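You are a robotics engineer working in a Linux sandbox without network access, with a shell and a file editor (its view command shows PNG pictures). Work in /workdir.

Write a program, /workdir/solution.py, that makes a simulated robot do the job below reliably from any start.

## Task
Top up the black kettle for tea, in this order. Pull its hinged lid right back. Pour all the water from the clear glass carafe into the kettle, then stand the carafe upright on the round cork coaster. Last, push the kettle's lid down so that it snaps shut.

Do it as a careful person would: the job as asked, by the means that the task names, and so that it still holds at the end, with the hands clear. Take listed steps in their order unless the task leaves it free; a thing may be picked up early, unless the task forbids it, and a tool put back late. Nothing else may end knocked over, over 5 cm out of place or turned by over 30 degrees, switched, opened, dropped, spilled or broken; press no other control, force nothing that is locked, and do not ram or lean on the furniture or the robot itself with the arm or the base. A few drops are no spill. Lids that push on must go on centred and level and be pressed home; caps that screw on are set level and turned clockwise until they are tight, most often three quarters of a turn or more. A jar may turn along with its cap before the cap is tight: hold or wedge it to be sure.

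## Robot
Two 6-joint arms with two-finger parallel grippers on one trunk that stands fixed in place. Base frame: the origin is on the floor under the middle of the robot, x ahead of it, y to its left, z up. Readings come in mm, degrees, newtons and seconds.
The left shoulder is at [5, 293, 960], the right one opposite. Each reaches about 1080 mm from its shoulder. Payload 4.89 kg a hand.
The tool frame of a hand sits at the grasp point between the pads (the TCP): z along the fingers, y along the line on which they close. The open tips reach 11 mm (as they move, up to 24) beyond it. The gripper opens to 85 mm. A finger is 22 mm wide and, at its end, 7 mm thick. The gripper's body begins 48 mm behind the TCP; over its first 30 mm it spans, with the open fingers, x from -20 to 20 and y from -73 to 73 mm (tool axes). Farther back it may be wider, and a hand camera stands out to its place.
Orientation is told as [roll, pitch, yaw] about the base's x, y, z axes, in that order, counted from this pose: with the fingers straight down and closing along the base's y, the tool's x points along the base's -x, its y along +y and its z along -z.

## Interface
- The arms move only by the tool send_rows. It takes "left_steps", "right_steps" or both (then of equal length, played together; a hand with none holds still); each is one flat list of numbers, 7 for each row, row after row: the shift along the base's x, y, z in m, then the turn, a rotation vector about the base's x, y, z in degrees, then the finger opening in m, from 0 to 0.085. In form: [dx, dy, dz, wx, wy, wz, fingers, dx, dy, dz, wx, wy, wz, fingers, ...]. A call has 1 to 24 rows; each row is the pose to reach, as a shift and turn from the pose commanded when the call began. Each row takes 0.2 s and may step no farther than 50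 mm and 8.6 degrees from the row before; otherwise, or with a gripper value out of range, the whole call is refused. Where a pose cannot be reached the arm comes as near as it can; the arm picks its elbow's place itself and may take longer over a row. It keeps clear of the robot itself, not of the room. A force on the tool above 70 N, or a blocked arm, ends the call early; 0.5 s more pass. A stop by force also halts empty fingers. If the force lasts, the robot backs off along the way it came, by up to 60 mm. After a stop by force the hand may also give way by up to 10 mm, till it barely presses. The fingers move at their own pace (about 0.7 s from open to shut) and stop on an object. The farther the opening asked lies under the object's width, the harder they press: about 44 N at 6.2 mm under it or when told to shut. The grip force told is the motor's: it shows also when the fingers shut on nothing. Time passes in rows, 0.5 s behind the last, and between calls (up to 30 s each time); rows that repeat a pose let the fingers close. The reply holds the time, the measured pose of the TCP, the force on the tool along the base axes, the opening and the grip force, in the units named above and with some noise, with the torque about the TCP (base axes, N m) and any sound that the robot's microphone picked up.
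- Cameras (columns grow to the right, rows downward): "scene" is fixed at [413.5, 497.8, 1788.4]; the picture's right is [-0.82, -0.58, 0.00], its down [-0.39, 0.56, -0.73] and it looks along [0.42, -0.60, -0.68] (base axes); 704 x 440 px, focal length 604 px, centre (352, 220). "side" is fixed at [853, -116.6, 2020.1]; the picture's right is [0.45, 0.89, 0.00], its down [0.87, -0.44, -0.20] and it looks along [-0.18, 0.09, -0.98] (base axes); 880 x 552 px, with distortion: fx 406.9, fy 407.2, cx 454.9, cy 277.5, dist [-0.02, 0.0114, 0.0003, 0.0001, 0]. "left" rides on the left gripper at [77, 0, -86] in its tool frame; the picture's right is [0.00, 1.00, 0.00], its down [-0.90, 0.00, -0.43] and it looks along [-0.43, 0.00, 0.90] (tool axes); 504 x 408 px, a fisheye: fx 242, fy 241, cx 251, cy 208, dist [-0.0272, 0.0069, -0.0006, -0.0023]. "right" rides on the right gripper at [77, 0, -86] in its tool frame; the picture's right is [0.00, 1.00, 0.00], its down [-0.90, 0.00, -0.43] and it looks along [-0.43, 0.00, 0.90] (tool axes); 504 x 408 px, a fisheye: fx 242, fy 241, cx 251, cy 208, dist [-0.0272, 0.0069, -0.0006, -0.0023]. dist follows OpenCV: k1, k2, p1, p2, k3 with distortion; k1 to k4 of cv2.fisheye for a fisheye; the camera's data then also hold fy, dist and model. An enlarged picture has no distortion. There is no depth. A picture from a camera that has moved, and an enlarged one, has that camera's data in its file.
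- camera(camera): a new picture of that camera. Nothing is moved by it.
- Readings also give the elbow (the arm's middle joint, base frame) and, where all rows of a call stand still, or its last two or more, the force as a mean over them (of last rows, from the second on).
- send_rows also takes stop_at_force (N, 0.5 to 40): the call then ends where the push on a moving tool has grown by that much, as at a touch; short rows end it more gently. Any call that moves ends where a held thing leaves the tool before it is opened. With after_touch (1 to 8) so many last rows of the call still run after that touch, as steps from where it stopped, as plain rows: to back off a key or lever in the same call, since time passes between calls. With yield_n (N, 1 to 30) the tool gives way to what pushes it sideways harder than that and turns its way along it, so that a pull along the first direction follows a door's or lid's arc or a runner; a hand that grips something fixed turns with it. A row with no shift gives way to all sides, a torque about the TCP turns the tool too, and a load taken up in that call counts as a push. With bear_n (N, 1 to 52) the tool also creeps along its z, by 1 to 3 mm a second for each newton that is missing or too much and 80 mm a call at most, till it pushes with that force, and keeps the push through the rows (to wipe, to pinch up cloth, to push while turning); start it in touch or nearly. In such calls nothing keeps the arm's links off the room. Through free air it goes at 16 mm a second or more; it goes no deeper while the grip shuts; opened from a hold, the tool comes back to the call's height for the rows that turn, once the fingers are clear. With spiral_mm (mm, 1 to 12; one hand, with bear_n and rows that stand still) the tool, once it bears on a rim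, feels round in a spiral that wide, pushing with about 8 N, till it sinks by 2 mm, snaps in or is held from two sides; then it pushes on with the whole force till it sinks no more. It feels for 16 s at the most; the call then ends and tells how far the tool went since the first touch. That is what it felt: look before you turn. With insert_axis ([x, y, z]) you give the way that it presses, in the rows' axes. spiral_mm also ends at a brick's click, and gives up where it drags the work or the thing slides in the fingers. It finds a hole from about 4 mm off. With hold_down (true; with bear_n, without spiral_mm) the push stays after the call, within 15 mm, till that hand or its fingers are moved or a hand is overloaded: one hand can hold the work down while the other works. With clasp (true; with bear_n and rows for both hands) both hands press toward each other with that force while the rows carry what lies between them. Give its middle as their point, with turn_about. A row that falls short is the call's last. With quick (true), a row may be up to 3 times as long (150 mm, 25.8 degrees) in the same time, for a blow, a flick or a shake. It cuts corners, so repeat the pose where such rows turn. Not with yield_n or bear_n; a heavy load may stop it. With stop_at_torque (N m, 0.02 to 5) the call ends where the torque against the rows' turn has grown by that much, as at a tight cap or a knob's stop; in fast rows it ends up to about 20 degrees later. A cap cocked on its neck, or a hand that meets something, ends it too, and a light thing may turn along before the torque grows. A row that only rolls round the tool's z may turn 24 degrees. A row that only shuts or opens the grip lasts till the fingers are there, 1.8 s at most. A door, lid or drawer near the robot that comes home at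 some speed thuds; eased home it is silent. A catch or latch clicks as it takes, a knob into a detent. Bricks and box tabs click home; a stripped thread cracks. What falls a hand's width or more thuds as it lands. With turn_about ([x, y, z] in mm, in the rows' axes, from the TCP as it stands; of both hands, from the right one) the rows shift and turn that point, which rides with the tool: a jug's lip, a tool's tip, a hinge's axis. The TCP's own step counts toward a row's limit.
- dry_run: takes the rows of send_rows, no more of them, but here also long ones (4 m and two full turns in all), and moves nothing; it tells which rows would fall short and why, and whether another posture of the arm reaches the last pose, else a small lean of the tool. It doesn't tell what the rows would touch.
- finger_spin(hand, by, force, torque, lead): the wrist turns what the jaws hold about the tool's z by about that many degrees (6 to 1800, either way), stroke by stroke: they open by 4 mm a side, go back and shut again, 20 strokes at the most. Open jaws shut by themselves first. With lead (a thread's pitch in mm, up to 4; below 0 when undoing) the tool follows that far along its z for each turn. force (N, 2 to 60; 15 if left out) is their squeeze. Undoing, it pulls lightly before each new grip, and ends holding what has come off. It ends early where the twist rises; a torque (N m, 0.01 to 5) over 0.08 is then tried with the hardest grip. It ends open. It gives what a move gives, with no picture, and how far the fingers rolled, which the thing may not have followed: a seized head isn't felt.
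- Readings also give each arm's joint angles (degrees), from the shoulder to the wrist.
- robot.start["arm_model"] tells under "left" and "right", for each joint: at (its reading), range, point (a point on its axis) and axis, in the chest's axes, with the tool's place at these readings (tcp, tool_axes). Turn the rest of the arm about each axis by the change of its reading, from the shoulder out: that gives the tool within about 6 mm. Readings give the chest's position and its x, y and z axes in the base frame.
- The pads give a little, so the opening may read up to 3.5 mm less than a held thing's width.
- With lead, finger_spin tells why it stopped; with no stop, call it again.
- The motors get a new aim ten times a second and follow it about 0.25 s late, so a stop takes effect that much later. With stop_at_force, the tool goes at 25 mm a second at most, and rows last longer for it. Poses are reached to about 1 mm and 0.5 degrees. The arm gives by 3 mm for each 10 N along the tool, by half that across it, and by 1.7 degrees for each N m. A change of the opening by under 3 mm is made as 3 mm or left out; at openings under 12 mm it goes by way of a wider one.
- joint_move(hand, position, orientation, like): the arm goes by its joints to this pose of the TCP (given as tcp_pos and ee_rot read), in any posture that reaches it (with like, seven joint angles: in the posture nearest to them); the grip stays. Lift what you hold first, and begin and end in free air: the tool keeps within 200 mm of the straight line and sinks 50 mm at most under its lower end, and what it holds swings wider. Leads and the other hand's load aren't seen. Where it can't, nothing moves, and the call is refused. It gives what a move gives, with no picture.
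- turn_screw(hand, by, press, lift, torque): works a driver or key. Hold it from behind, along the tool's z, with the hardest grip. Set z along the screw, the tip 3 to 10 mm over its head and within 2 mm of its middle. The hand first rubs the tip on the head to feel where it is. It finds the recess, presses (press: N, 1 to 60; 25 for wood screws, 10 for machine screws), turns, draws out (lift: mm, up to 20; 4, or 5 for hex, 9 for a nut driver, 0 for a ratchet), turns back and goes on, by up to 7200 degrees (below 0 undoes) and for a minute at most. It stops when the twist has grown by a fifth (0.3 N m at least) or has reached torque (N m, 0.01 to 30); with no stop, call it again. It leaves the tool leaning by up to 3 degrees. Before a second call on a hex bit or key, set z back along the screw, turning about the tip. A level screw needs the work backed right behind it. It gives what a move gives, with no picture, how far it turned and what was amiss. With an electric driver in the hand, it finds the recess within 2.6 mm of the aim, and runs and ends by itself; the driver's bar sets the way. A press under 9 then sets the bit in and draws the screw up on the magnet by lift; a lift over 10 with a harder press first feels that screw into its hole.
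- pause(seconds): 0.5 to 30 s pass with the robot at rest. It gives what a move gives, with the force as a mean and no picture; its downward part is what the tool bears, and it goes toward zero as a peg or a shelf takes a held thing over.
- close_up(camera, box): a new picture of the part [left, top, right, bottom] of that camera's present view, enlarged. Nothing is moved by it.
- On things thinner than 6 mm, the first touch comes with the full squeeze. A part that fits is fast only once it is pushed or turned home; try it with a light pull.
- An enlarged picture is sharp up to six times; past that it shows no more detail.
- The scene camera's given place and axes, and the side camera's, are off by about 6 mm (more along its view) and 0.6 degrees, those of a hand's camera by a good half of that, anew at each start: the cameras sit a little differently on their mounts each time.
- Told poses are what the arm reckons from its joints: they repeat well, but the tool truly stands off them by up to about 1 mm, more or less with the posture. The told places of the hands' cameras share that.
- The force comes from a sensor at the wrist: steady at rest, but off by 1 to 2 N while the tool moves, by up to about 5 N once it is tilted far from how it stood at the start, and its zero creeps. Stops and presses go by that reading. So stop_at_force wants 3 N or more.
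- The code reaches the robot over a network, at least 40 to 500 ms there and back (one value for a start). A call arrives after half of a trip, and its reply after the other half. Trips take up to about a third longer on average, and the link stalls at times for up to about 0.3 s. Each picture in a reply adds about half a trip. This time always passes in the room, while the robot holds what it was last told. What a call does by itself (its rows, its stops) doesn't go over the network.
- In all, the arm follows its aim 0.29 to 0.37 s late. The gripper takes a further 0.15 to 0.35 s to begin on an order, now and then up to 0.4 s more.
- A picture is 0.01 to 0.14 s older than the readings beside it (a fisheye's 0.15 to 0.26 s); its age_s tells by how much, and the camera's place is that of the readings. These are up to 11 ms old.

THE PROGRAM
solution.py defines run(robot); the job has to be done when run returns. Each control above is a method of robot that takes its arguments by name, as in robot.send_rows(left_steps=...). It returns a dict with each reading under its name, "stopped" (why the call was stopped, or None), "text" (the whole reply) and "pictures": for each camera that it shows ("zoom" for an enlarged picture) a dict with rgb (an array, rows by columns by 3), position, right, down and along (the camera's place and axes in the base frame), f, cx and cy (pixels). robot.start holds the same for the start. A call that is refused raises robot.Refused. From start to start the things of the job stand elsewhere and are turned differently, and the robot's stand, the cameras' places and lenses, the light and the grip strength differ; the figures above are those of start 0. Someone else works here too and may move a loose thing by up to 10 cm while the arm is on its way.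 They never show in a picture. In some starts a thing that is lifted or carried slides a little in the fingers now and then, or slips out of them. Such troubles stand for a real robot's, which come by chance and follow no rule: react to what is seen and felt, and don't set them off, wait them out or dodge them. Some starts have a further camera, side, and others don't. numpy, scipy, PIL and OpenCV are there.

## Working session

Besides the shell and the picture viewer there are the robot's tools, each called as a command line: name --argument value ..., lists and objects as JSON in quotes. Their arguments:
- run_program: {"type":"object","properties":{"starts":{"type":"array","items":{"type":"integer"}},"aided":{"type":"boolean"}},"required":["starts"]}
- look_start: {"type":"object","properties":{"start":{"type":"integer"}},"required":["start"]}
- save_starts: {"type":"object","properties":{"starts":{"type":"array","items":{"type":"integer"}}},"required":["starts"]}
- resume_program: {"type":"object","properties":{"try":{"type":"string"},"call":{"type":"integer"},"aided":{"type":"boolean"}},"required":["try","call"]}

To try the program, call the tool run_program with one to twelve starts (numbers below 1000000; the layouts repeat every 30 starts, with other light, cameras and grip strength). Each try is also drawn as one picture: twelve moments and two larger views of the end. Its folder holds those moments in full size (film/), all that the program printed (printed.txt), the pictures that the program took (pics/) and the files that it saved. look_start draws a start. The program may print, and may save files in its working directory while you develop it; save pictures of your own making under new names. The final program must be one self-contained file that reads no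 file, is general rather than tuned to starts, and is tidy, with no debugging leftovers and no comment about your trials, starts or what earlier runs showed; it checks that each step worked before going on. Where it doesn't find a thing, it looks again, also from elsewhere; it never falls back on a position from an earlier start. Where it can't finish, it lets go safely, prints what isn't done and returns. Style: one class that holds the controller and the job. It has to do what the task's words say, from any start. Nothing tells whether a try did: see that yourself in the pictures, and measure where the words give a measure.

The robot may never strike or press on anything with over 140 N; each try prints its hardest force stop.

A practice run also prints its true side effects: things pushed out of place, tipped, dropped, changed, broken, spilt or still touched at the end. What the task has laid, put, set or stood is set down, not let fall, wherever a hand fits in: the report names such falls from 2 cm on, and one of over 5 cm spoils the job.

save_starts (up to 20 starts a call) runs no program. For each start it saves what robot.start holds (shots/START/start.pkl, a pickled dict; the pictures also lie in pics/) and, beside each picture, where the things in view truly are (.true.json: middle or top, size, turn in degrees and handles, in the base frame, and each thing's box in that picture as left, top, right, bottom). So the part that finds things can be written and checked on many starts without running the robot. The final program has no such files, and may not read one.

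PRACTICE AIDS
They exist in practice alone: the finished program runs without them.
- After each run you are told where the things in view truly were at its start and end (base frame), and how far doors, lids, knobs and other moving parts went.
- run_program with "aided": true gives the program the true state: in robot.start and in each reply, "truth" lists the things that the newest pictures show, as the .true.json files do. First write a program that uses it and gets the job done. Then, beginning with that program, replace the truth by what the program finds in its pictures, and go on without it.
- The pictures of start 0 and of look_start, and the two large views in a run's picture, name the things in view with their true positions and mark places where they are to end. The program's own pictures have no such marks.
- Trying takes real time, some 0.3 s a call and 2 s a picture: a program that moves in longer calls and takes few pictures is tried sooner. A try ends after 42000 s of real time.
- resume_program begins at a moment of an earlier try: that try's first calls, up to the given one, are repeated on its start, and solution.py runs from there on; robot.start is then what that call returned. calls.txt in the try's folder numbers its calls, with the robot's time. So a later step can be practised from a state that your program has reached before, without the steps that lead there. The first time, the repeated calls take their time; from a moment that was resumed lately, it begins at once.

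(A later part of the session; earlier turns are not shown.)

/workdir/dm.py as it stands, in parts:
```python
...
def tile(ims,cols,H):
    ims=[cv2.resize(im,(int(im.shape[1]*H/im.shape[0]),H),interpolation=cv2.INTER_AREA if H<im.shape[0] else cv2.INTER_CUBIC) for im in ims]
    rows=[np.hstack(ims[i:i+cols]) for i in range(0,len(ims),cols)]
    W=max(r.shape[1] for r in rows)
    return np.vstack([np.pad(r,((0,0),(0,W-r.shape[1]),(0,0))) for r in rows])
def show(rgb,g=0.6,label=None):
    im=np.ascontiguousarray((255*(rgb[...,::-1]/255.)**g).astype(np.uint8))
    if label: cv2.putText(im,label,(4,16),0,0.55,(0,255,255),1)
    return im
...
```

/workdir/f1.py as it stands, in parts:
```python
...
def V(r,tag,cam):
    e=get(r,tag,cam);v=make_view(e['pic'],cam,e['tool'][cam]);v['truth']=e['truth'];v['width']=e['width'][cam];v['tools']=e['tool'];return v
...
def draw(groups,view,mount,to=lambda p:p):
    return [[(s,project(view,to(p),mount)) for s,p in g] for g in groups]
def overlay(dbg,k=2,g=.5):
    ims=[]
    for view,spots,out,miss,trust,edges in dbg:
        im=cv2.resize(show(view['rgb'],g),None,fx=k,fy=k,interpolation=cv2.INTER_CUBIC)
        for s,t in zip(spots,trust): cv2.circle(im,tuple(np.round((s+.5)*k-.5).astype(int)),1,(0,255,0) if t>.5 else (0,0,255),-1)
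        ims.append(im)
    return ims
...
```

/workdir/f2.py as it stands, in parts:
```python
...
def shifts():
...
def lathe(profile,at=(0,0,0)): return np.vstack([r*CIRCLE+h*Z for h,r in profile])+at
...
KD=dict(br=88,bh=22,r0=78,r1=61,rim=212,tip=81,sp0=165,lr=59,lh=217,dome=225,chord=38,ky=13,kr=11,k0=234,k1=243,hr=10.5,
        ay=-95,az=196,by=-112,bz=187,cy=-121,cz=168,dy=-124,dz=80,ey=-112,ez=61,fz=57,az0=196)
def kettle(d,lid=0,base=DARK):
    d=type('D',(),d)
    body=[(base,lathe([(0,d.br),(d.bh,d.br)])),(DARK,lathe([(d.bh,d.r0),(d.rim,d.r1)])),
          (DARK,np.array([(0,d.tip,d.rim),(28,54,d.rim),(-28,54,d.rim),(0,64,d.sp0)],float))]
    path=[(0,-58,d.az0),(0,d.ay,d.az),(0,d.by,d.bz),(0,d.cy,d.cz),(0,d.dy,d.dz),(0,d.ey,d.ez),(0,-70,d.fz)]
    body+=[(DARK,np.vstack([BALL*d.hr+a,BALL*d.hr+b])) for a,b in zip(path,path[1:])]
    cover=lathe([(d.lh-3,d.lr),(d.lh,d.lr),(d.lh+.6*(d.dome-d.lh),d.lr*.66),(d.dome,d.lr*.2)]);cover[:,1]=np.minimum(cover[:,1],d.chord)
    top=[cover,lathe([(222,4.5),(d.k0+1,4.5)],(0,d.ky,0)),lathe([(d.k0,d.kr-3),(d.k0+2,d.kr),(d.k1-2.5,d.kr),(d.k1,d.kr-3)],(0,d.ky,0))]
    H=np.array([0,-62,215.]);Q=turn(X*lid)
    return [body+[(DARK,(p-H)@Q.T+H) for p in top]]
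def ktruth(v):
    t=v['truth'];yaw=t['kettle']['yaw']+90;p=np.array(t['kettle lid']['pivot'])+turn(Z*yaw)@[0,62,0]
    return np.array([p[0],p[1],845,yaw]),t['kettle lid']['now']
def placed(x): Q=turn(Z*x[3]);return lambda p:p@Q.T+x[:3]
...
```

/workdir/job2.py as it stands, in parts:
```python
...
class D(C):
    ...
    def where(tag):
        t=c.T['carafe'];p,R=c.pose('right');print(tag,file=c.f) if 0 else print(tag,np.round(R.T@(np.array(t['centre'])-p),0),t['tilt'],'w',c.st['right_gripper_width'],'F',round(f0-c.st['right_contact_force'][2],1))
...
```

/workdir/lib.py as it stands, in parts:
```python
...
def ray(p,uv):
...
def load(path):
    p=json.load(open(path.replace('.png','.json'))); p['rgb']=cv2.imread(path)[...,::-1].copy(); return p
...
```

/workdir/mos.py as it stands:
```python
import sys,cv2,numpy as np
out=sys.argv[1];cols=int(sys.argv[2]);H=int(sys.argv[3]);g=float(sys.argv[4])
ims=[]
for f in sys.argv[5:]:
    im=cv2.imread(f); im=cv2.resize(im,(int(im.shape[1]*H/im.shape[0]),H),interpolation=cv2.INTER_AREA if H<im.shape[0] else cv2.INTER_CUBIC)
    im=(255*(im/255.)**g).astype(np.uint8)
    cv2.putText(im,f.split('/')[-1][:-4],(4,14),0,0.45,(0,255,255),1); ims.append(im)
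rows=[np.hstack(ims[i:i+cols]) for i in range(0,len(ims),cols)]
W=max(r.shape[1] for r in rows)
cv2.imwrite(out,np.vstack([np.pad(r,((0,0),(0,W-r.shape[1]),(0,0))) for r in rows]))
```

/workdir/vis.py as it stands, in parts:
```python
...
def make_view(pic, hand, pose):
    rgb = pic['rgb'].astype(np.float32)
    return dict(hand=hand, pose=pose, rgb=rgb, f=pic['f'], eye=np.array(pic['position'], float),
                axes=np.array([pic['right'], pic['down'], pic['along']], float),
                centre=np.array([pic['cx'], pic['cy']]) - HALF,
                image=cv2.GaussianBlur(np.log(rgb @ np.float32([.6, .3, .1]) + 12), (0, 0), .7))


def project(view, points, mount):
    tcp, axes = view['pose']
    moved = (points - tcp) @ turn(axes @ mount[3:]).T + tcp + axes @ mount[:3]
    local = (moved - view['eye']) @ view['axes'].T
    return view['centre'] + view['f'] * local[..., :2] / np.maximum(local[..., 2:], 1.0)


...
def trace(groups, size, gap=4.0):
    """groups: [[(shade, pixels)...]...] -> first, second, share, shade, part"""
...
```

```bash
cd /workdir && python3 - <<'E'
s=open('f2.py').read()
a=s.index('KD=dict');b=s.index('def kettle')
s=s[:a]+"KD={'br': 88.6, 'bh': 25.0, 'r0': 79.4, 'r1': 59.3, 'rim': 212.3, 'tip': 80.0, 'sp0': 167.3, 'lr': 56.1, 'lh': 218.7, 'dome': 225.5, 'chord': 38.6, 'ky': 12.6, 'kr': 11.4, 'k0': 233.2, 'k1': 242.8, 'hr': 11.0, 'ay': -98.0, 'az': 197.3, 'by': -114.2, 'bz': 189.3, 'cy': -122.3, 'cz': 170.4, 'dy': -126.4, 'dz': 81.3, 'ey': -112.4, 'ez': 63.2, 'fz': 51.5, 'az0': 194.1}\n"+s[b:]
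open('f2.py','w').write(s)
E
cat > f4.py <<'E'
from f2 import *
from functools import lru_cache
from multiprocessing import Pool
M=shifts();G=kettle(KD)
@lru_cache(50)
def GL(a): return kettle(KD,a,HIDDEN)
def one(r):
    vs=[V(r,t,c) for t,c in (('far kettle','left'),('far kettle','right'),('kettleA','left'),('kettleB','left'))]
    k,_=ktruth(vs[0])
    def dr(x,v):
        m=np.r_[M[r,v['hand']][:3],x[4:7] if v['hand']=='left' else x[7:10]]
        return draw(G,v,m,placed(x))
    x,m=fit(vs,dr,np.r_[k+[3,-3,2,2],np.zeros(6)],[20,20,20,10]+[.4]*6,(8,6,4,3,2,1.5,1.2,1,1))
    mounts={'left':np.r_[M[r,'left'][:3],x[4:7]],'right':np.r_[M[r,'right'][:3],x[7:10]]}
    out=f'{r[-8:]} {x-np.r_[k,np.zeros(6)]} {np.round(m,2)}\n';D={}
    for tag in ('prehold','kettleC','open','prekettle','prepour','openA','openC','ajar','shut'):
        v=V(r,tag,'left');kt,lid=ktruth(v);dbg=[]
        y,m=fit([v],lambda y,v:draw(GL(y[4]),v,mounts['left'],placed(y)),np.r_[x[:4],82 if lid>40 else 1],[10,10,.1,3,5],debug=dbg)
        D[tag]=np.r_[y-np.r_[kt,lid],m]
        if r==RUNS[7]: cv2.imwrite(f'view/k_{tag}.png',overlay(dbg)[0])
    print(out,end='',flush=True);return x[2],mounts,D
if __name__=='__main__':
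    with Pool(2) as p: D=p.map(one,RUNS)
    pickle.dump(dict(zip(RUNS,[d[:2] for d in D])),open('mounts.pkl','wb'))
    for tag in D[0][2]:
        a=np.array([d[2][tag] for d in D]);print(tag,a.mean(0),a.std(0),abs(a).max(0),a[:,-1].min())
E
export OMP_NUM_THREADS=1 OPENBLAS_NUM_THREADS=1; time python3 f4.py; python3 mos.py view/a.png 3 640 1 view/k_kettleC.png view/k_open.png view/k_prekettle.png view/k_openA.png view/k_openC.png view/k_ajar.png
```

```text
_start11 [ 2.05 -1.59  0.57 -0.42 -0.21  0.11  0.26 -0.19  0.1   0.04] [0.78 0.79 0.69 0.8 ]
_start35 [ 0.61 -0.18 -0.26 -0.23 -0.32  0.04 -0.09 -0.12  0.21  0.3 ] [0.78 0.82 0.74 0.79]
_start30 [ 0.2   0.5  -1.1  -0.12 -0.21  0.44  0.24 -0.18 -0.11  0.01] [0.8  0.84 0.78 0.8 ]
9_start8 [ 0.66  0.31 -1.88 -0.38  0.11 -0.11 -0.09  0.03 -0.19  0.25] [0.81 0.77 0.74 0.77]
0_start1 [ 0.72  0.02 -0.52 -0.41 -0.2  -0.14  0.18 -0.51 -0.49 -0.04] [0.84 0.83 0.79 0.8 ]
0_start2 [ 1.08  1.04  0.05 -0.05 -0.16 -0.12  0.1   0.01 -0.07 -0.23] [0.8  0.84 0.75 0.79]
_start10 [ 0.3   1.03 -1.39 -0.03 -0.11  0.04 -0.01  0.23 -0.43 -0.34] [0.84 0.84 0.79 0.83]
0_start5 [-0.48  0.06 -0.4  -0.22 -0.05 -0.44  0.12  0.2  -0.13  0.25] [0.77 0.81 0.75 0.82]
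0_start4 [ 1.03 -0.53 -0.15 -0.32  0.1   0.4  -0.29 -0.32  0.22 -0.1 ] [0.81 0.82 0.74 0.8 ]
0_start6 [ 0.24  0.21  0.   -0.39 -0.09 -0.17 -0.05 -0.12 -0.18 -0.1 ] [0.79 0.86 0.78 0.81]
0_start7 [ 1.17 -0.24  0.97 -0.24  0.15 -0.1   0.02 -0.01  0.07 -0.14] [0.84 0.87 0.75 0.8 ]
0_start9 [ 1.09  0.41 -0.01 -0.11 -0.13 -0.36  0.1   0.27  0.15  0.18] [0.83 0.86 0.76 0.76]
prehold [ 2.57 -1.94 -0.35 -0.03 -0.31  0.82] [0.77 0.58 0.76 0.11 0.2  0.02] [4.31 2.9  1.89 0.3  0.67 0.85] 0.790036074609687
kettleC [ 0.45  0.07 -0.32 -1.05  0.36  0.53] [1.04 1.17 0.75 0.52 0.32 0.04] [2.26 2.39 1.85 1.86 1.15 0.6 ] 0.4545544803951304
open [ 0.38 -0.53 -0.36  0.52 -2.55  0.75] [1.29 1.27 0.77 0.38 0.35 0.02] [3.02 2.74 1.89 1.06 3.25 0.77] 0.702071474910652
prekettle [-1.8   3.29 -0.35  1.8   0.    0.76] [1.   1.5  0.77 1.02 0.61 0.04] [3.13 5.81 1.88 3.49 1.01 0.8 ] 0.6742632109559857
prepour [-0.97  1.37 -0.34  1.22  0.29  0.83] [0.87 1.06 0.77 0.58 0.44 0.04] [2.08 3.15 1.88 2.48 0.82 0.89] 0.7151338630818951
openA [-0.62  0.54 -0.33  0.62 -3.98  0.77] [0.76 0.65 0.77 0.33 0.32 0.01] [1.61 1.7  1.87 1.09 4.62 0.78] 0.7439564040662133
openC [-2.11 -1.06 -0.34  1.21 -1.88  0.54] [1.2  0.56 0.76 0.66 0.64 0.03] [4.41 1.54 1.88 2.16 2.8  0.59] 0.48292785601204735
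ajar [ 0.16  0.45 -0.31 -1.15  0.27  0.51] [0.91 0.63 0.78 0.82 0.29 0.03] [2.17 1.55 1.85 2.51 0.92 0.55] 0.4390926475806437
shut [ 0.08  0.39 -0.29 -1.05  0.35  0.54] [0.84 0.67 0.77 0.72 0.16 0.04] [1.68 1.63 1.82 2.21 0.63 0.61] 0.46475952985882796
real	0m13.301s
user	0m23.587s
sys	0m0.550s
```

View /workdir/view/a.png

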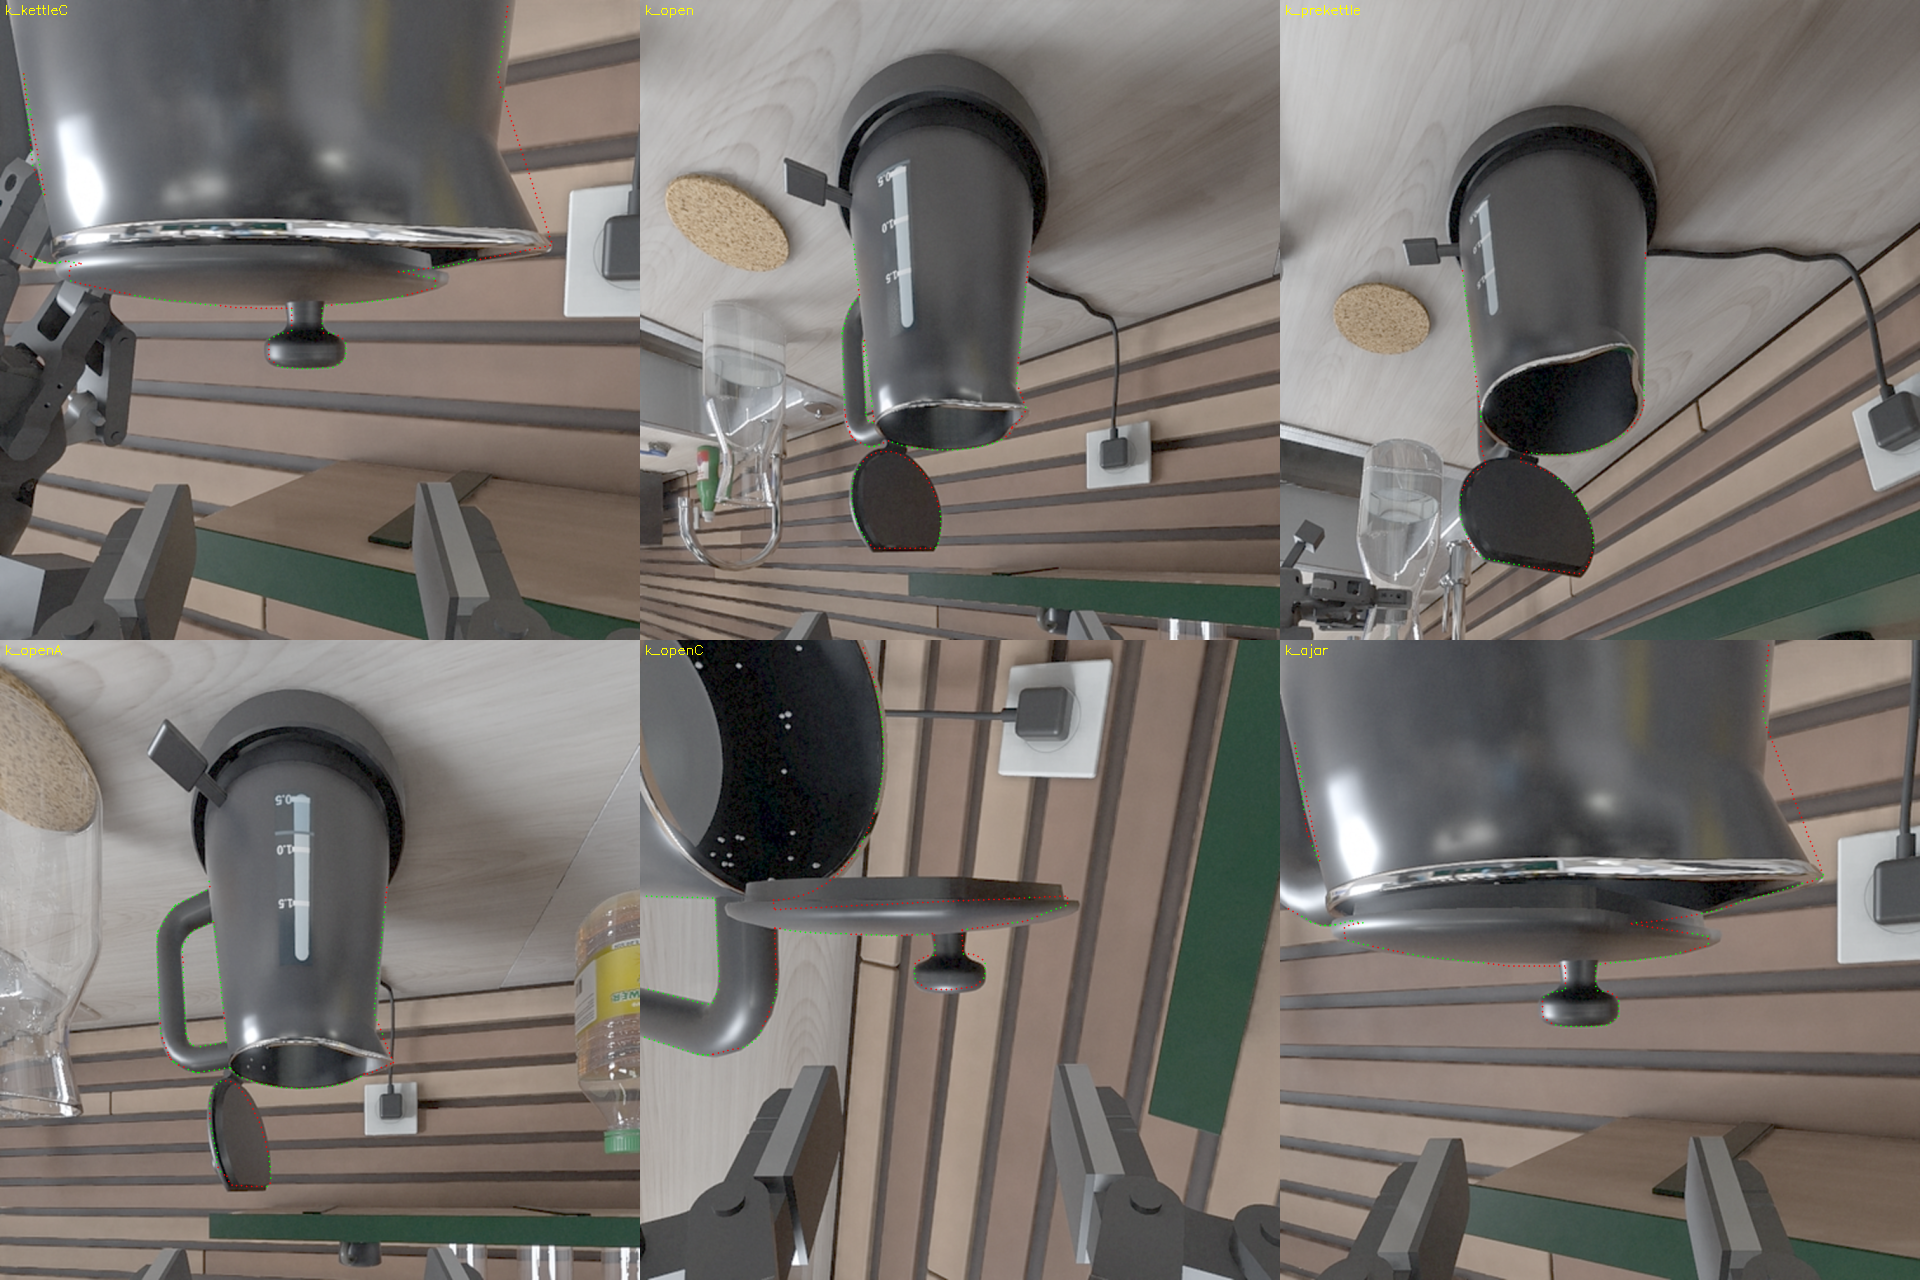

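```bash
cd /workdir && python3 - <<'E'
s=open('f2.py').read()
s=s.replace("'az0': 194.1}","'az0': 194.1,'rm':70,'r2':63,'pr':52,'ph':209,'pc':34,'sr':5.2,'dm':222.5,'l0':215.5}").replace("'sp0': 167.3","'sp0': 182").replace("'lr': 56.1","'lr': 58").replace("'lh': 218.7","'lh': 217.5")
s=s.replace("lathe([(d.bh,d.r0),(d.rim,d.r1)])","lathe([(d.bh,d.r0),(110,d.rm),(170,d.r2),(d.rim,d.r1)])")
s=s.replace("(0,64,d.sp0)","(0,62,d.sp0)")
s=s.replace("cover=lathe([(d.lh-3,d.lr),(d.lh,d.lr),(d.lh+.6*(d.dome-d.lh),d.lr*.66),","plug=lathe([(d.ph,d.pr),(216,d.pr)]);plug[:,1]=np.minimum(plug[:,1],d.pc)\n    cover=lathe([(d.l0,d.lr),(d.lh,d.lr),(d.dm,d.lr*.66),")
s=s.replace("top=[cover,lathe([(222,4.5),(d.k0+1,4.5)]","top=[plug,cover,lathe([(222,d.sr),(d.k0+1,d.sr)]")
s=s.replace("'rm':70,'r2':63","'rm':71,'r2':64.5")
open('f2.py','w').write(s)
E
cat > f3.py <<'E'
from f2 import *
from functools import lru_cache
from multiprocessing import Pool
M=shifts();MM=pickle.load(open('mounts.pkl','rb'))
keys=list(KD)
def one(r):
    vs=[V(r,t,c) for t,c in (('far kettle','left'),('far kettle','right'),('kettleA','left'),('kettleB','left'),('prehold','left'),('kettleC','left'),('openA','left'),('openC','left'),('prekettle','left'),('open','left'))]
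    for i,v in enumerate(vs): v['i']=i;v['k']=ktruth(v)
    @lru_cache(400)
    def G(d,lid,base): return kettle(dict(zip(keys,d)),lid,base)
    def dr(x,v):
        m=np.r_[M[r,v['hand']][:3],x[4:7] if v['hand']=='left' else x[7:10]]
        k=v['k'][0]+x[:4]
        if v['i']>4: k=k+[x[10],x[11],0,x[12]]
        return draw(G(tuple(x[13:]),v['k'][1],DARK if v['i']<5 else HIDDEN),v,m,placed(k))
    x,m=fit(vs,dr,np.r_[0,0,MM[r][0]-845,0,MM[r][1]['left'][3:],MM[r][1]['right'][3:],0,0,0,list(KD.values())],[1,1,.3,1]+[.4]*6+[.5,.5,.5]+[3]*len(keys),(4,3,2,2,1.5,1.5,1.2,1,1,1))
    print(r[-8:],x[:13],np.round(m,2),flush=True);return x
if __name__=='__main__':
    with Pool(2) as p: D=np.array(p.map(one,RUNS))
    for k,a,b in zip(keys,np.median(D,0)[13:],D.std(0)[13:]): print(k,KD[k],round(a,1),round(b,1),end=' | ')
    new={k:round(float(a),1) for k,a in zip(keys,np.median(D,0)[13:])}
    s=open('f2.py').read();a=s.index('KD={');b=s.index('def kettle');open('f2.py','w').write(s[:a]+'KD='+repr(new)+'\n'+s[b:])
E
export OMP_NUM_THREADS=1 OPENBLAS_NUM_THREADS=1; python3 f3.py >/dev/null; time python3 f3.py; echo; python3 f4.py
```

```text
_start11 [ 1.68 -0.89  0.08 -0.47 -0.18 -0.08  0.05 -0.16 -0.    0.06 -0.11  0.55  0.44] [0.81 0.79 0.72 0.66 0.76 0.6  0.73 0.72 0.89 0.83]
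_start35 [ 0.41 -0.11  0.49 -0.09 -0.34  0.02 -0.17 -0.12  0.22  0.3   0.34 -0.29 -0.09] [0.79 0.83 0.74 0.78 0.82 0.63 0.8  0.79 0.89 0.82]
_start30 [ 0.17  0.64 -0.17  0.06 -0.21  0.43  0.18 -0.16 -0.12 -0.07 -0.51  0.02  0.09] [0.81 0.85 0.79 0.79 0.84 0.58 0.81 0.79 0.86 0.82]
9_start8 [ 0.83  0.11 -1.6  -0.28  0.06 -0.15 -0.18 -0.02 -0.21  0.24  0.17 -0.32  0.31] [0.84 0.78 0.75 0.77 0.78 0.53 0.78 0.81 0.71 0.84]
0_start1 [ 1.01 -0.1  -0.59 -0.38 -0.23 -0.2   0.05 -0.55 -0.54 -0.1  -0.22  0.46  0.21] [0.86 0.84 0.8  0.77 0.83 0.65 0.86 0.79 0.73 0.86]
0_start2 [ 0.83  0.91 -0.23 -0.21 -0.23 -0.25 -0.14  0.   -0.23 -0.43 -0.93 -0.55  0.09] [0.83 0.85 0.75 0.74 0.78 0.65 0.83 0.79 0.89 0.82]
_start10 [ 0.4   0.71 -1.28 -0.12 -0.15 -0.01 -0.17  0.2  -0.48 -0.44 -0.02 -0.32  0.34] [0.87 0.86 0.77 0.83 0.83 0.64 0.83 0.76 0.76 0.88]
0_start4 [ 1.17 -0.17  0.06 -0.23  0.11  0.35 -0.48 -0.32  0.17 -0.17 -0.74 -0.01  0.49] [0.84 0.82 0.77 0.75 0.76 0.57 0.83 0.83 0.88 0.84]
0_start5 [-0.63  0.42  0.24  0.01 -0.04 -0.49 -0.03  0.23 -0.18  0.14 -0.12 -0.33  0.15] [0.77 0.81 0.74 0.81 0.84 0.59 0.83 0.78 0.9  0.85]
0_start7 [ 1.82 -0.49  0.4  -0.29  0.11 -0.17 -0.06 -0.06  0.01 -0.18  0.14  0.7  -0.06] [0.86 0.88 0.76 0.79 0.8  0.6  0.79 0.68 0.61 0.77]
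0_start6 [ 0.16  0.11  0.42 -0.21 -0.11 -0.16 -0.1  -0.12 -0.19 -0.15  0.29  0.14 -0.21] [0.82 0.86 0.79 0.8  0.81 0.74 0.86 0.82 0.84 0.85]
0_start9 [ 1.28  0.26  0.1  -0.13 -0.16 -0.43 -0.01  0.23  0.11  0.16 -0.43 -0.12  0.5 ] [0.85 0.87 0.77 0.74 0.82 0.56 0.78 0.69 0.87 0.82]
br 89.1 89.1 0.2 | bh 23.7 23.5 0.4 | r0 78.5 78.5 0.2 | r1 56.9 56.8 0.9 | rim 212.4 212.4 0.3 | tip 79.2 79.2 0.6 | sp0 181.1 180.8 0.8 | lr 57.7 57.7 0.2 | lh 216.8 216.7 0.2 | dome 224.9 224.9 0.5 | chord 41.1 41.2 0.3 | ky 12.0 12.0 0.4 | kr 11.5 11.5 0.1 | k0 233.7 233.7 0.4 | k1 243.0 243.0 0.4 | hr 11.1 11.1 0.1 | ay -98.9 -99.0 0.6 | az 196.7 196.6 0.2 | by -113.7 -113.3 0.5 | bz 189.7 190.0 0.5 | cy -122.7 -122.5 0.3 | cz 172.4 174.4 0.7 | dy -126.7 -126.7 0.1 | dz 82.0 82.6 0.4 | ey -113.8 -114.5 0.3 | ez 63.4 63.8 0.3 | fz 49.4 49.0 0.2 | az0 193.0 192.9 0.2 | rm 70.4 70.4 0.2 | r2 64.1 64.1 0.3 | pr 53.9 54.0 1.1 | ph 209.1 209.1 0.6 | pc 36.6 36.7 0.3 | sr 5.4 5.4 0.1 | dm 223.1 223.1 0.4 | l0 214.5 214.5 0.8 | 
_start11 [ 2.18 -1.38  0.66 -0.49 -0.21  0.05  0.16 -0.18  0.05 -0.01] [0.79 0.79 0.7  0.77]
_start35 [ 0.71  0.29 -0.23 -0.3  -0.3  -0.05 -0.22 -0.08  0.13  0.16] [0.79 0.82 0.75 0.75]
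_start30 [ 0.39  0.83 -0.95 -0.2  -0.2   0.38  0.13 -0.16 -0.15 -0.06] [0.83 0.85 0.79 0.79]
9_start8 [ 0.8   0.55 -1.67 -0.45  0.11 -0.17 -0.2   0.03 -0.23  0.19] [0.84 0.78 0.75 0.77]
0_start1 [ 0.85  0.23 -0.37 -0.51 -0.2  -0.2   0.08 -0.51 -0.53 -0.08] [0.86 0.84 0.8  0.78]
0_start2 [ 1.14  1.34  0.26 -0.16 -0.16 -0.18 -0.01  0.03 -0.14 -0.37] [0.83 0.85 0.77 0.76]
_start10 [ 0.41  1.33 -1.16 -0.13 -0.1  -0.01 -0.12  0.23 -0.46 -0.37] [0.87 0.85 0.8  0.83]
0_start5 [-0.4   0.54 -0.42 -0.29 -0.03 -0.52 -0.01  0.24 -0.22  0.12] [0.78 0.81 0.76 0.76]
0_start4 [ 1.21 -0.31  0.07 -0.37  0.1   0.36 -0.38 -0.33  0.18 -0.13] [0.84 0.83 0.76 0.78]
0_start6 [ 0.47  0.47  0.01 -0.43 -0.08 -0.23 -0.18 -0.11 -0.23 -0.18] [0.82 0.86 0.79 0.79]
0_start7 [ 1.41  0.    1.   -0.32  0.16 -0.16 -0.1  -0.01  0.03 -0.18] [0.87 0.88 0.76 0.79]
0_start9 [ 1.33  0.59  0.11 -0.13 -0.12 -0.41  0.02  0.26  0.12  0.14] [0.85 0.87 0.77 0.76]
prehold [ 0.95 -0.26 -0.23  0.29  0.18  0.82] [0.92 0.63 0.72 0.12 0.22 0.02] [3.33 1.51 1.68 0.48 0.46 0.85] 0.7894952891639351
kettleC [ 0.08  0.32 -0.2  -0.83  0.    0.62] [0.89 0.82 0.71 0.68 0.36 0.05] [2.04 1.73 1.63 1.78 0.96 0.71] 0.5440508054489162
open [ 1.91 -1.02 -0.24 -0.13 -0.7   0.86] [1.32 1.16 0.73 0.37 0.26 0.02] [4.44 2.92 1.68 0.88 1.25 0.89] 0.8418054464217414
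prekettle [-0.07  1.42 -0.24  0.11 -0.7   0.91] [1.04 1.6  0.73 0.41 0.2  0.01] [2.13 4.17 1.69 0.79 1.11 0.92] 0.8743515712118036
prepour [ 0.73 -0.58 -0.23  0.02 -0.41  0.88] [0.87 1.24 0.73 0.4  0.18 0.03] [2.64 2.96 1.68 0.81 0.71 0.91] 0.7847450893280156
openA [ 1.37  0.72 -0.21 -0.36 -0.69  0.85] [0.86 0.61 0.73 0.34 0.25 0.02] [3.42 1.76 1.67 0.97 1.25 0.88] 0.8188271177008445
openC [ 0.16 -0.16 -0.21  0.13 -0.31  0.8 ] [0.96 0.58 0.71 0.32 0.18 0.03] [1.72 1.19 1.65 0.63 0.55 0.84] 0.7171248877828859
ajar [ 0.05  0.32 -0.17 -1.03 -0.07  0.58] [0.87 0.66 0.73 0.68 0.28 0.03] [1.58 1.8  1.58 2.07 0.55 0.65] 0.5215072237391656
shut [-0.09  0.29 -0.16 -0.93 -0.05  0.57] [0.73 0.47 0.73 0.65 0.21 0.03] [1.32 1.15 1.61 2.08 0.35 0.63] 0.5075058576798257
real	0m32.973s
user	1m2.016s
sys	0m0.617s
```

```bash
cd /workdir && cat > f5.py <<'E'
from f2 import *
MM=pickle.load(open('mounts.pkl','rb'))
CP=[(0,48.5),(112,48.5),(188,26.5),(205,26.5),(250,36)]
def carafe(prof=CP,rim=36):
    return [[(FAINT,lathe([a,b])) for a,b in zip(prof,prof[1:])],[(FAINT,lathe([(250,rim)]))]]
def cfoot(v):
    t=v['truth']['carafe'];return np.array(t['centre'])-125*Z
if __name__=='__main__':
    ims=[]
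    for r in (RUNS[0],RUNS[4],RUNS[7]):
        for tag,c in (('far carafe','left'),('far carafe','right'),('carafeA','right'),('carafeC','left')):
            v=V(r,tag,c);dbg=[];f=cfoot(v)
            x,m=fit([v],lambda x,v:draw(carafe(),v,MM[r][1][c],lambda p:p+x),f,[.01]*3,(1,),dbg)
            im=overlay(dbg,2,.8)[0];u=int(project(v,f+125*Z,MM[r][1][c])[0]*2);u=np.clip(u,240,1008-240)
            ims.append(im[:,u-240:u+240])
    cv2.imwrite('view/a.png',tile(ims[:8],4,1000))
E
python3 f5.py
```

```text
(no output)
```

View /workdir/view/a.png

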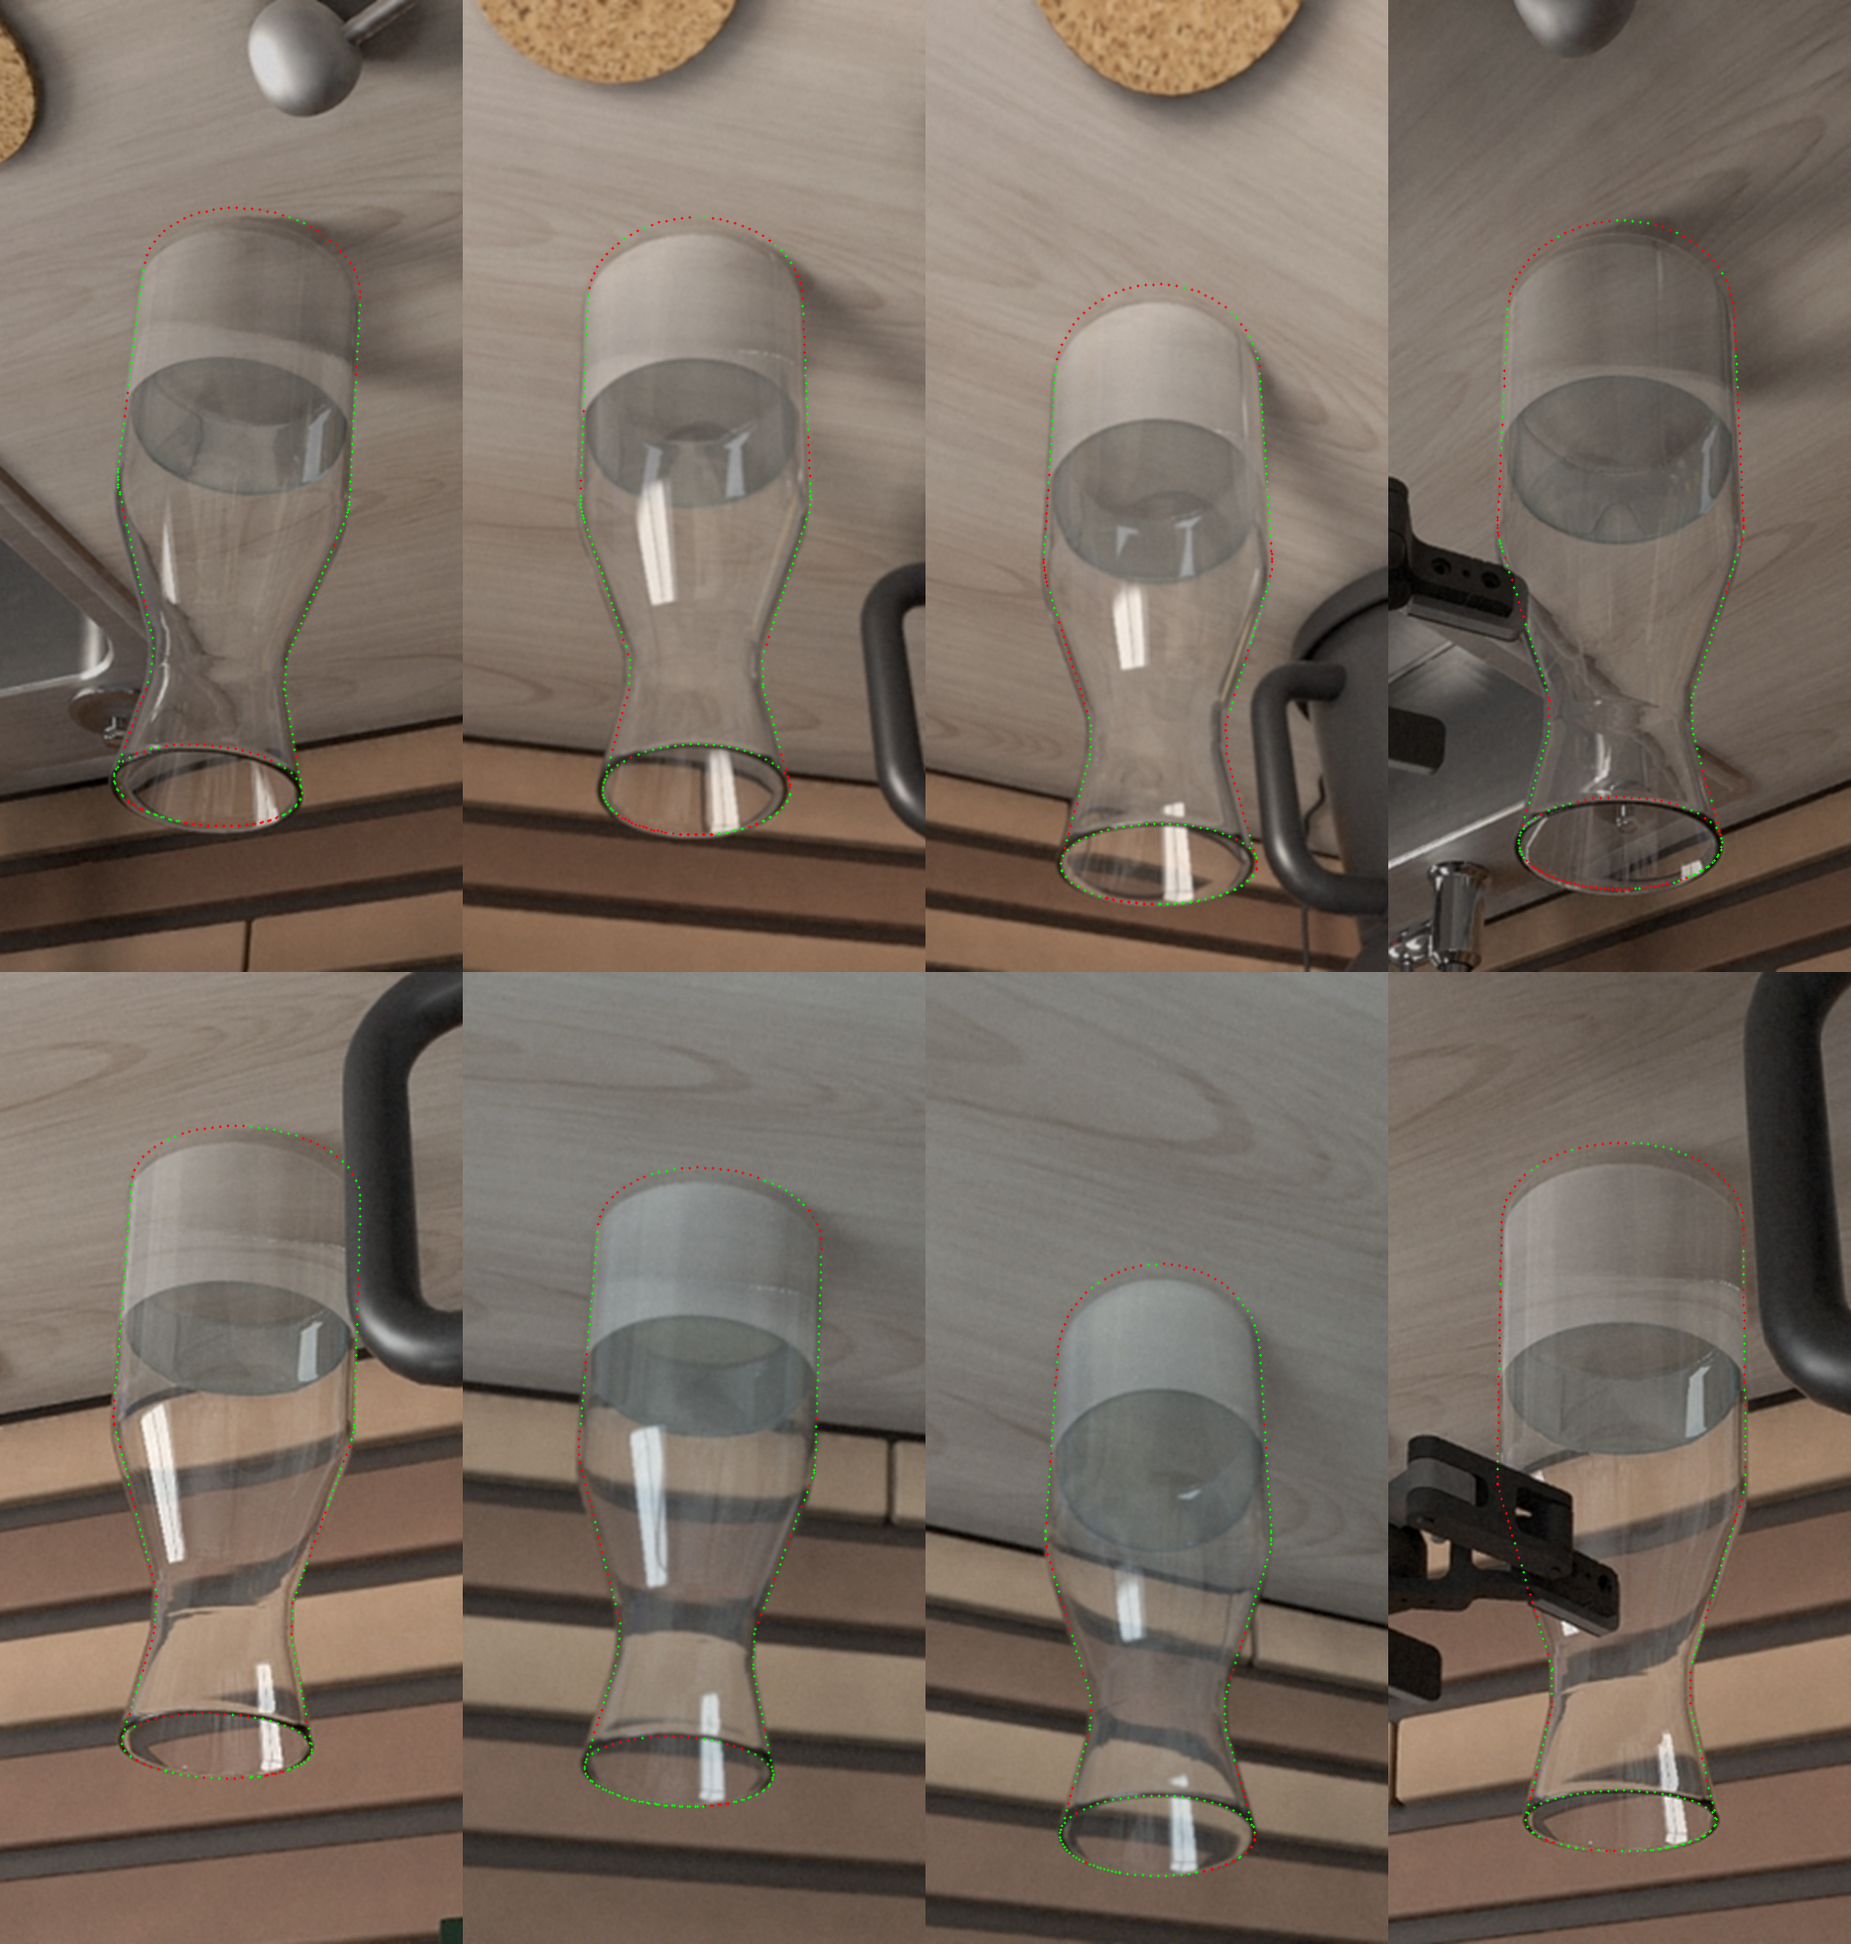

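```bash
cd /workdir && cat > f6.py <<'E'
from f5 import *
import lib
from multiprocessing import Pool
M=shifts()
def wide(r,h,half=150,cv=150):
    e=get(r,'survey',h);p=e['pic']
    t=np.tan(half/242);a=np.tan((cv-half-208)/242);b=np.tan((cv+half-208)/242)
    f=504/max(2*t,b-a);q=dict(p,f=f,cx=252,cy=-a*f);q.pop('model');q.pop('fy')
    u,v=np.meshgrid(np.arange(504)+.5,np.arange(504)+.5)
    uv=lib.project(p,lib.ray(q,np.stack([u,v],-1))*100+p['position']).astype(np.float32)-.5
    q['rgb']=cv2.remap(p['rgb'],uv[...,0],uv[...,1],cv2.INTER_CUBIC)
    v=make_view(q,h,e['tool'][h]);v['truth']=e['truth'];return v
def fields(image,blur):
    gy,gx=np.gradient(image);g=gx+1j*gy;m=np.abs(g);u=g/np.hypot(m,1.5*np.median(m))
    return [ndimage.gaussian_filter(w,blur).astype(np.complex64) for w in (u,u*u)]
def scan(views,mounts,model,centres,offsets,blur,gap=5):
    S=np.zeros((len(views),len(centres),len(offsets)))
    for k,v in enumerate(views):
        F=np.array(fields(v['image'],blur));m=mounts[v['hand']];H,W=v['image'].shape
        for i,c in enumerate(centres):
            G=[[(s,p+c) for s,p in g] for g in model];cloud=np.vstack([p for g in G for _,p in g])
            mid=project(v,cloud.mean(0),m)
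            if not (-60<mid[0]<W+60 and -60<mid[1]<H+60): continue
            e=trace(draw(G,v,m),(W,H),gap)
            if len(e)<10: continue
            a,b=e[:,0].astype(int),e[:,1].astype(int)
            P=cloud[a]+e[:,2:3]*(cloud[b]-cloud[a]);t=(project(v,cloud[b],m)-project(v,cloud[a],m))@[1,1j];n=-1j*t/abs(t)
            faint=e[:,3]==FAINT;w=np.conj(np.where(faint,n*n,n*e[:,3]))
            px=np.rint(project(v,P+offsets[:,None],m)).astype(int)
            S[k,i]=(F[faint*1,np.clip(px[...,1],0,H-1),np.clip(px[...,0],0,W-1)]*w).real.mean(1)
    return (centres[:,None]+offsets).reshape(-1,3),S.reshape(len(views),-1)
def peaks(P,S,n=3,rad=30):
    out=[];S=S.copy()
    for _ in range(n):
        i=S.argmax();out.append((P[i],S[i]));S[np.linalg.norm(P-P[i],axis=1)<rad]=-9
    return out
def carafe2():
    return [[(FAINT,lathe([a,b])) for a,b in zip(CP,CP[1:])],[(FAINT,lathe([(250,35)]))]]
def one(r):
    vs=[wide(r,h) for h in ('left','right')];mt={h:M[r,h] for h in ('left','right')};t=time.time()
    k=ktruth(vs[0])[0][:3];G=kettle(KD)[0];body=[[G[0],G[1],G[10]]]
    g=np.arange(-45,46,10.)
    P,S=scan(vs,mt,body,box(np.arange(550,1200,100),np.arange(-450,600,100),[750,850,950]),box(g,g,g),2,6)
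    pk=peaks(P,S.mean(0),2,60);s=f'{r[-8:]} K {pk[0][0]-k} {pk[0][1]:.2f} {pk[1][1]:.2f} {pk[1][0]-k} {time.time()-t:.1f}'
    g=np.arange(-38,39,4.);t=time.time();f=cfoot(vs[0])
    P,S=scan(vs,MM[r][1],carafe2(),box(np.arange(520,1200,80),np.arange(-600,500,80),MM[r][0]),box(g,g,0),.8,3)
    pk=peaks(P,S.mean(0),3);s+=f' | C {pk[0][0]-f} {pk[0][1]:.2f} {pk[1][1]:.2f} {pk[1][0]-f} {time.time()-t:.1f}'
    vs=[V(r,'far carafe',h) for h in ('left','right')];g=np.arange(-19,20,2.)
    P,S=scan(vs,MM[r][1],carafe2(),box(np.arange(-80,81,40),np.arange(-80,81,40),0)+[f[0],f[1],MM[r][0]],box(g,g,0),1.2,5)
    pk=peaks(P,S.mean(0),3,12);s+=f' | Z {pk[0][0]-f} {pk[0][1]:.2f} {pk[1][1]:.2f}'
    print(s,flush=True)
if __name__=='__main__':
    with Pool(2) as p: p.map(one,RUNS)
    cv2.imwrite('view/a.png',tile([show(wide(r,h)['rgb']) for r in RUNS[:3] for h in ('left','right')],3,504))
E
export OMP_NUM_THREADS=1 OPENBLAS_NUM_THREADS=1; time python3 f6.py
```

```text
_start35 K [  5.   7. -10.] 0.61 0.34 [-35.  -3.  40.] 4.1 | C [ 4.   -4.   -0.23] 0.37 0.27 [-100.    212.     -0.23] 1.9 | Z [ 1.   -1.   -0.23] 0.57 0.30
_start11 K [-5. -3.  0.] 0.57 0.43 [ 45.  27. -30.] 4.3 | C [ 5.   -2.    0.66] 0.42 0.33 [ 85.   218.     0.66] 2.3 | Z [ 1.   -1.    0.66] 0.57 0.30
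_start30 K [  5.   7. -10.] 0.56 0.35 [-145.  417.  -50.] 3.6 | C [-114.    342.     -0.95] 0.28 0.26 [-6.    2.   -0.95] 1.9 | Z [-1.    1.   -0.95] 0.60 0.27
9_start8 K [ 5. -3.  0.] 0.62 0.44 [ 45.  27. -40.] 4.4 | C [ 5.   -1.   -1.67] 0.37 0.32 [109.   183.    -1.67] 2.3 | Z [ 1.    1.   -1.67] 0.58 0.24
0_start2 K [5. 7. 0.] 0.62 0.36 [ 55.  27. -50.] 3.8 | C [-105.    242.      0.26] 0.32 0.28 [-45.   234.     0.26] 2.2 | Z [1.   1.   0.26] 0.54 0.22
0_start1 K [5. 7. 0.] 0.63 0.39 [-35.  -3.  50.] 4.2 | C [-204.    260.     -0.37] 0.28 0.26 [-168.    284.     -0.37] 2.3 | Z [ 1.   -1.   -0.37] 0.48 0.26
0_start4 K [-5. -3.  0.] 0.60 0.39 [ 35.  27. -40.] 3.8 | C [ 2.   -2.    0.07] 0.38 0.32 [-30.   326.     0.07] 2.0 | Z [ 1.   -1.    0.07] 0.55 0.26
_start10 K [ 15.   7. -10.] 0.56 0.31 [ 55.  27. -50.] 4.3 | C [-1.    0.   -1.16] 0.33 0.23 [-73.   244.    -1.16] 2.1 | Z [ 1.    1.   -1.16] 0.54 0.26
0_start5 K [ 5. -3.  0.] 0.63 0.36 [ 45.  27. -40.] 3.3 | C [ 0.    0.   -0.42] 0.36 0.27 [-68.   212.    -0.42] 1.8 | Z [-1.    1.   -0.42] 0.55 0.30
0_start7 K [ 5. -3.  0.] 0.62 0.37 [ 45.  27. -40.] 3.7 | C [-197.  345.    1.] 0.28 0.27 [ 7. -3.  1.] 1.8 | Z [ 1. -1.  1.] 0.55 0.23
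0_start6 K [-5. -3.  0.] 0.57 0.42 [-145.  417.  -60.] 4.3 | C [ 0.   -2.    0.01] 0.40 0.33 [-88.   318.     0.01] 2.3 | Z [-3.    1.    0.01] 0.61 0.26
0_start9 K [ 5. -3.  0.] 0.56 0.38 [ 85. 417. -60.] 4.0 | C [ 2.   -3.    0.11] 0.44 0.28 [-102.    269.      0.11] 2.3 | Z [ 3.   -1.    0.11] 0.63 0.30
real	0m43.181s
user	1m21.489s
sys	0m2.172s
```

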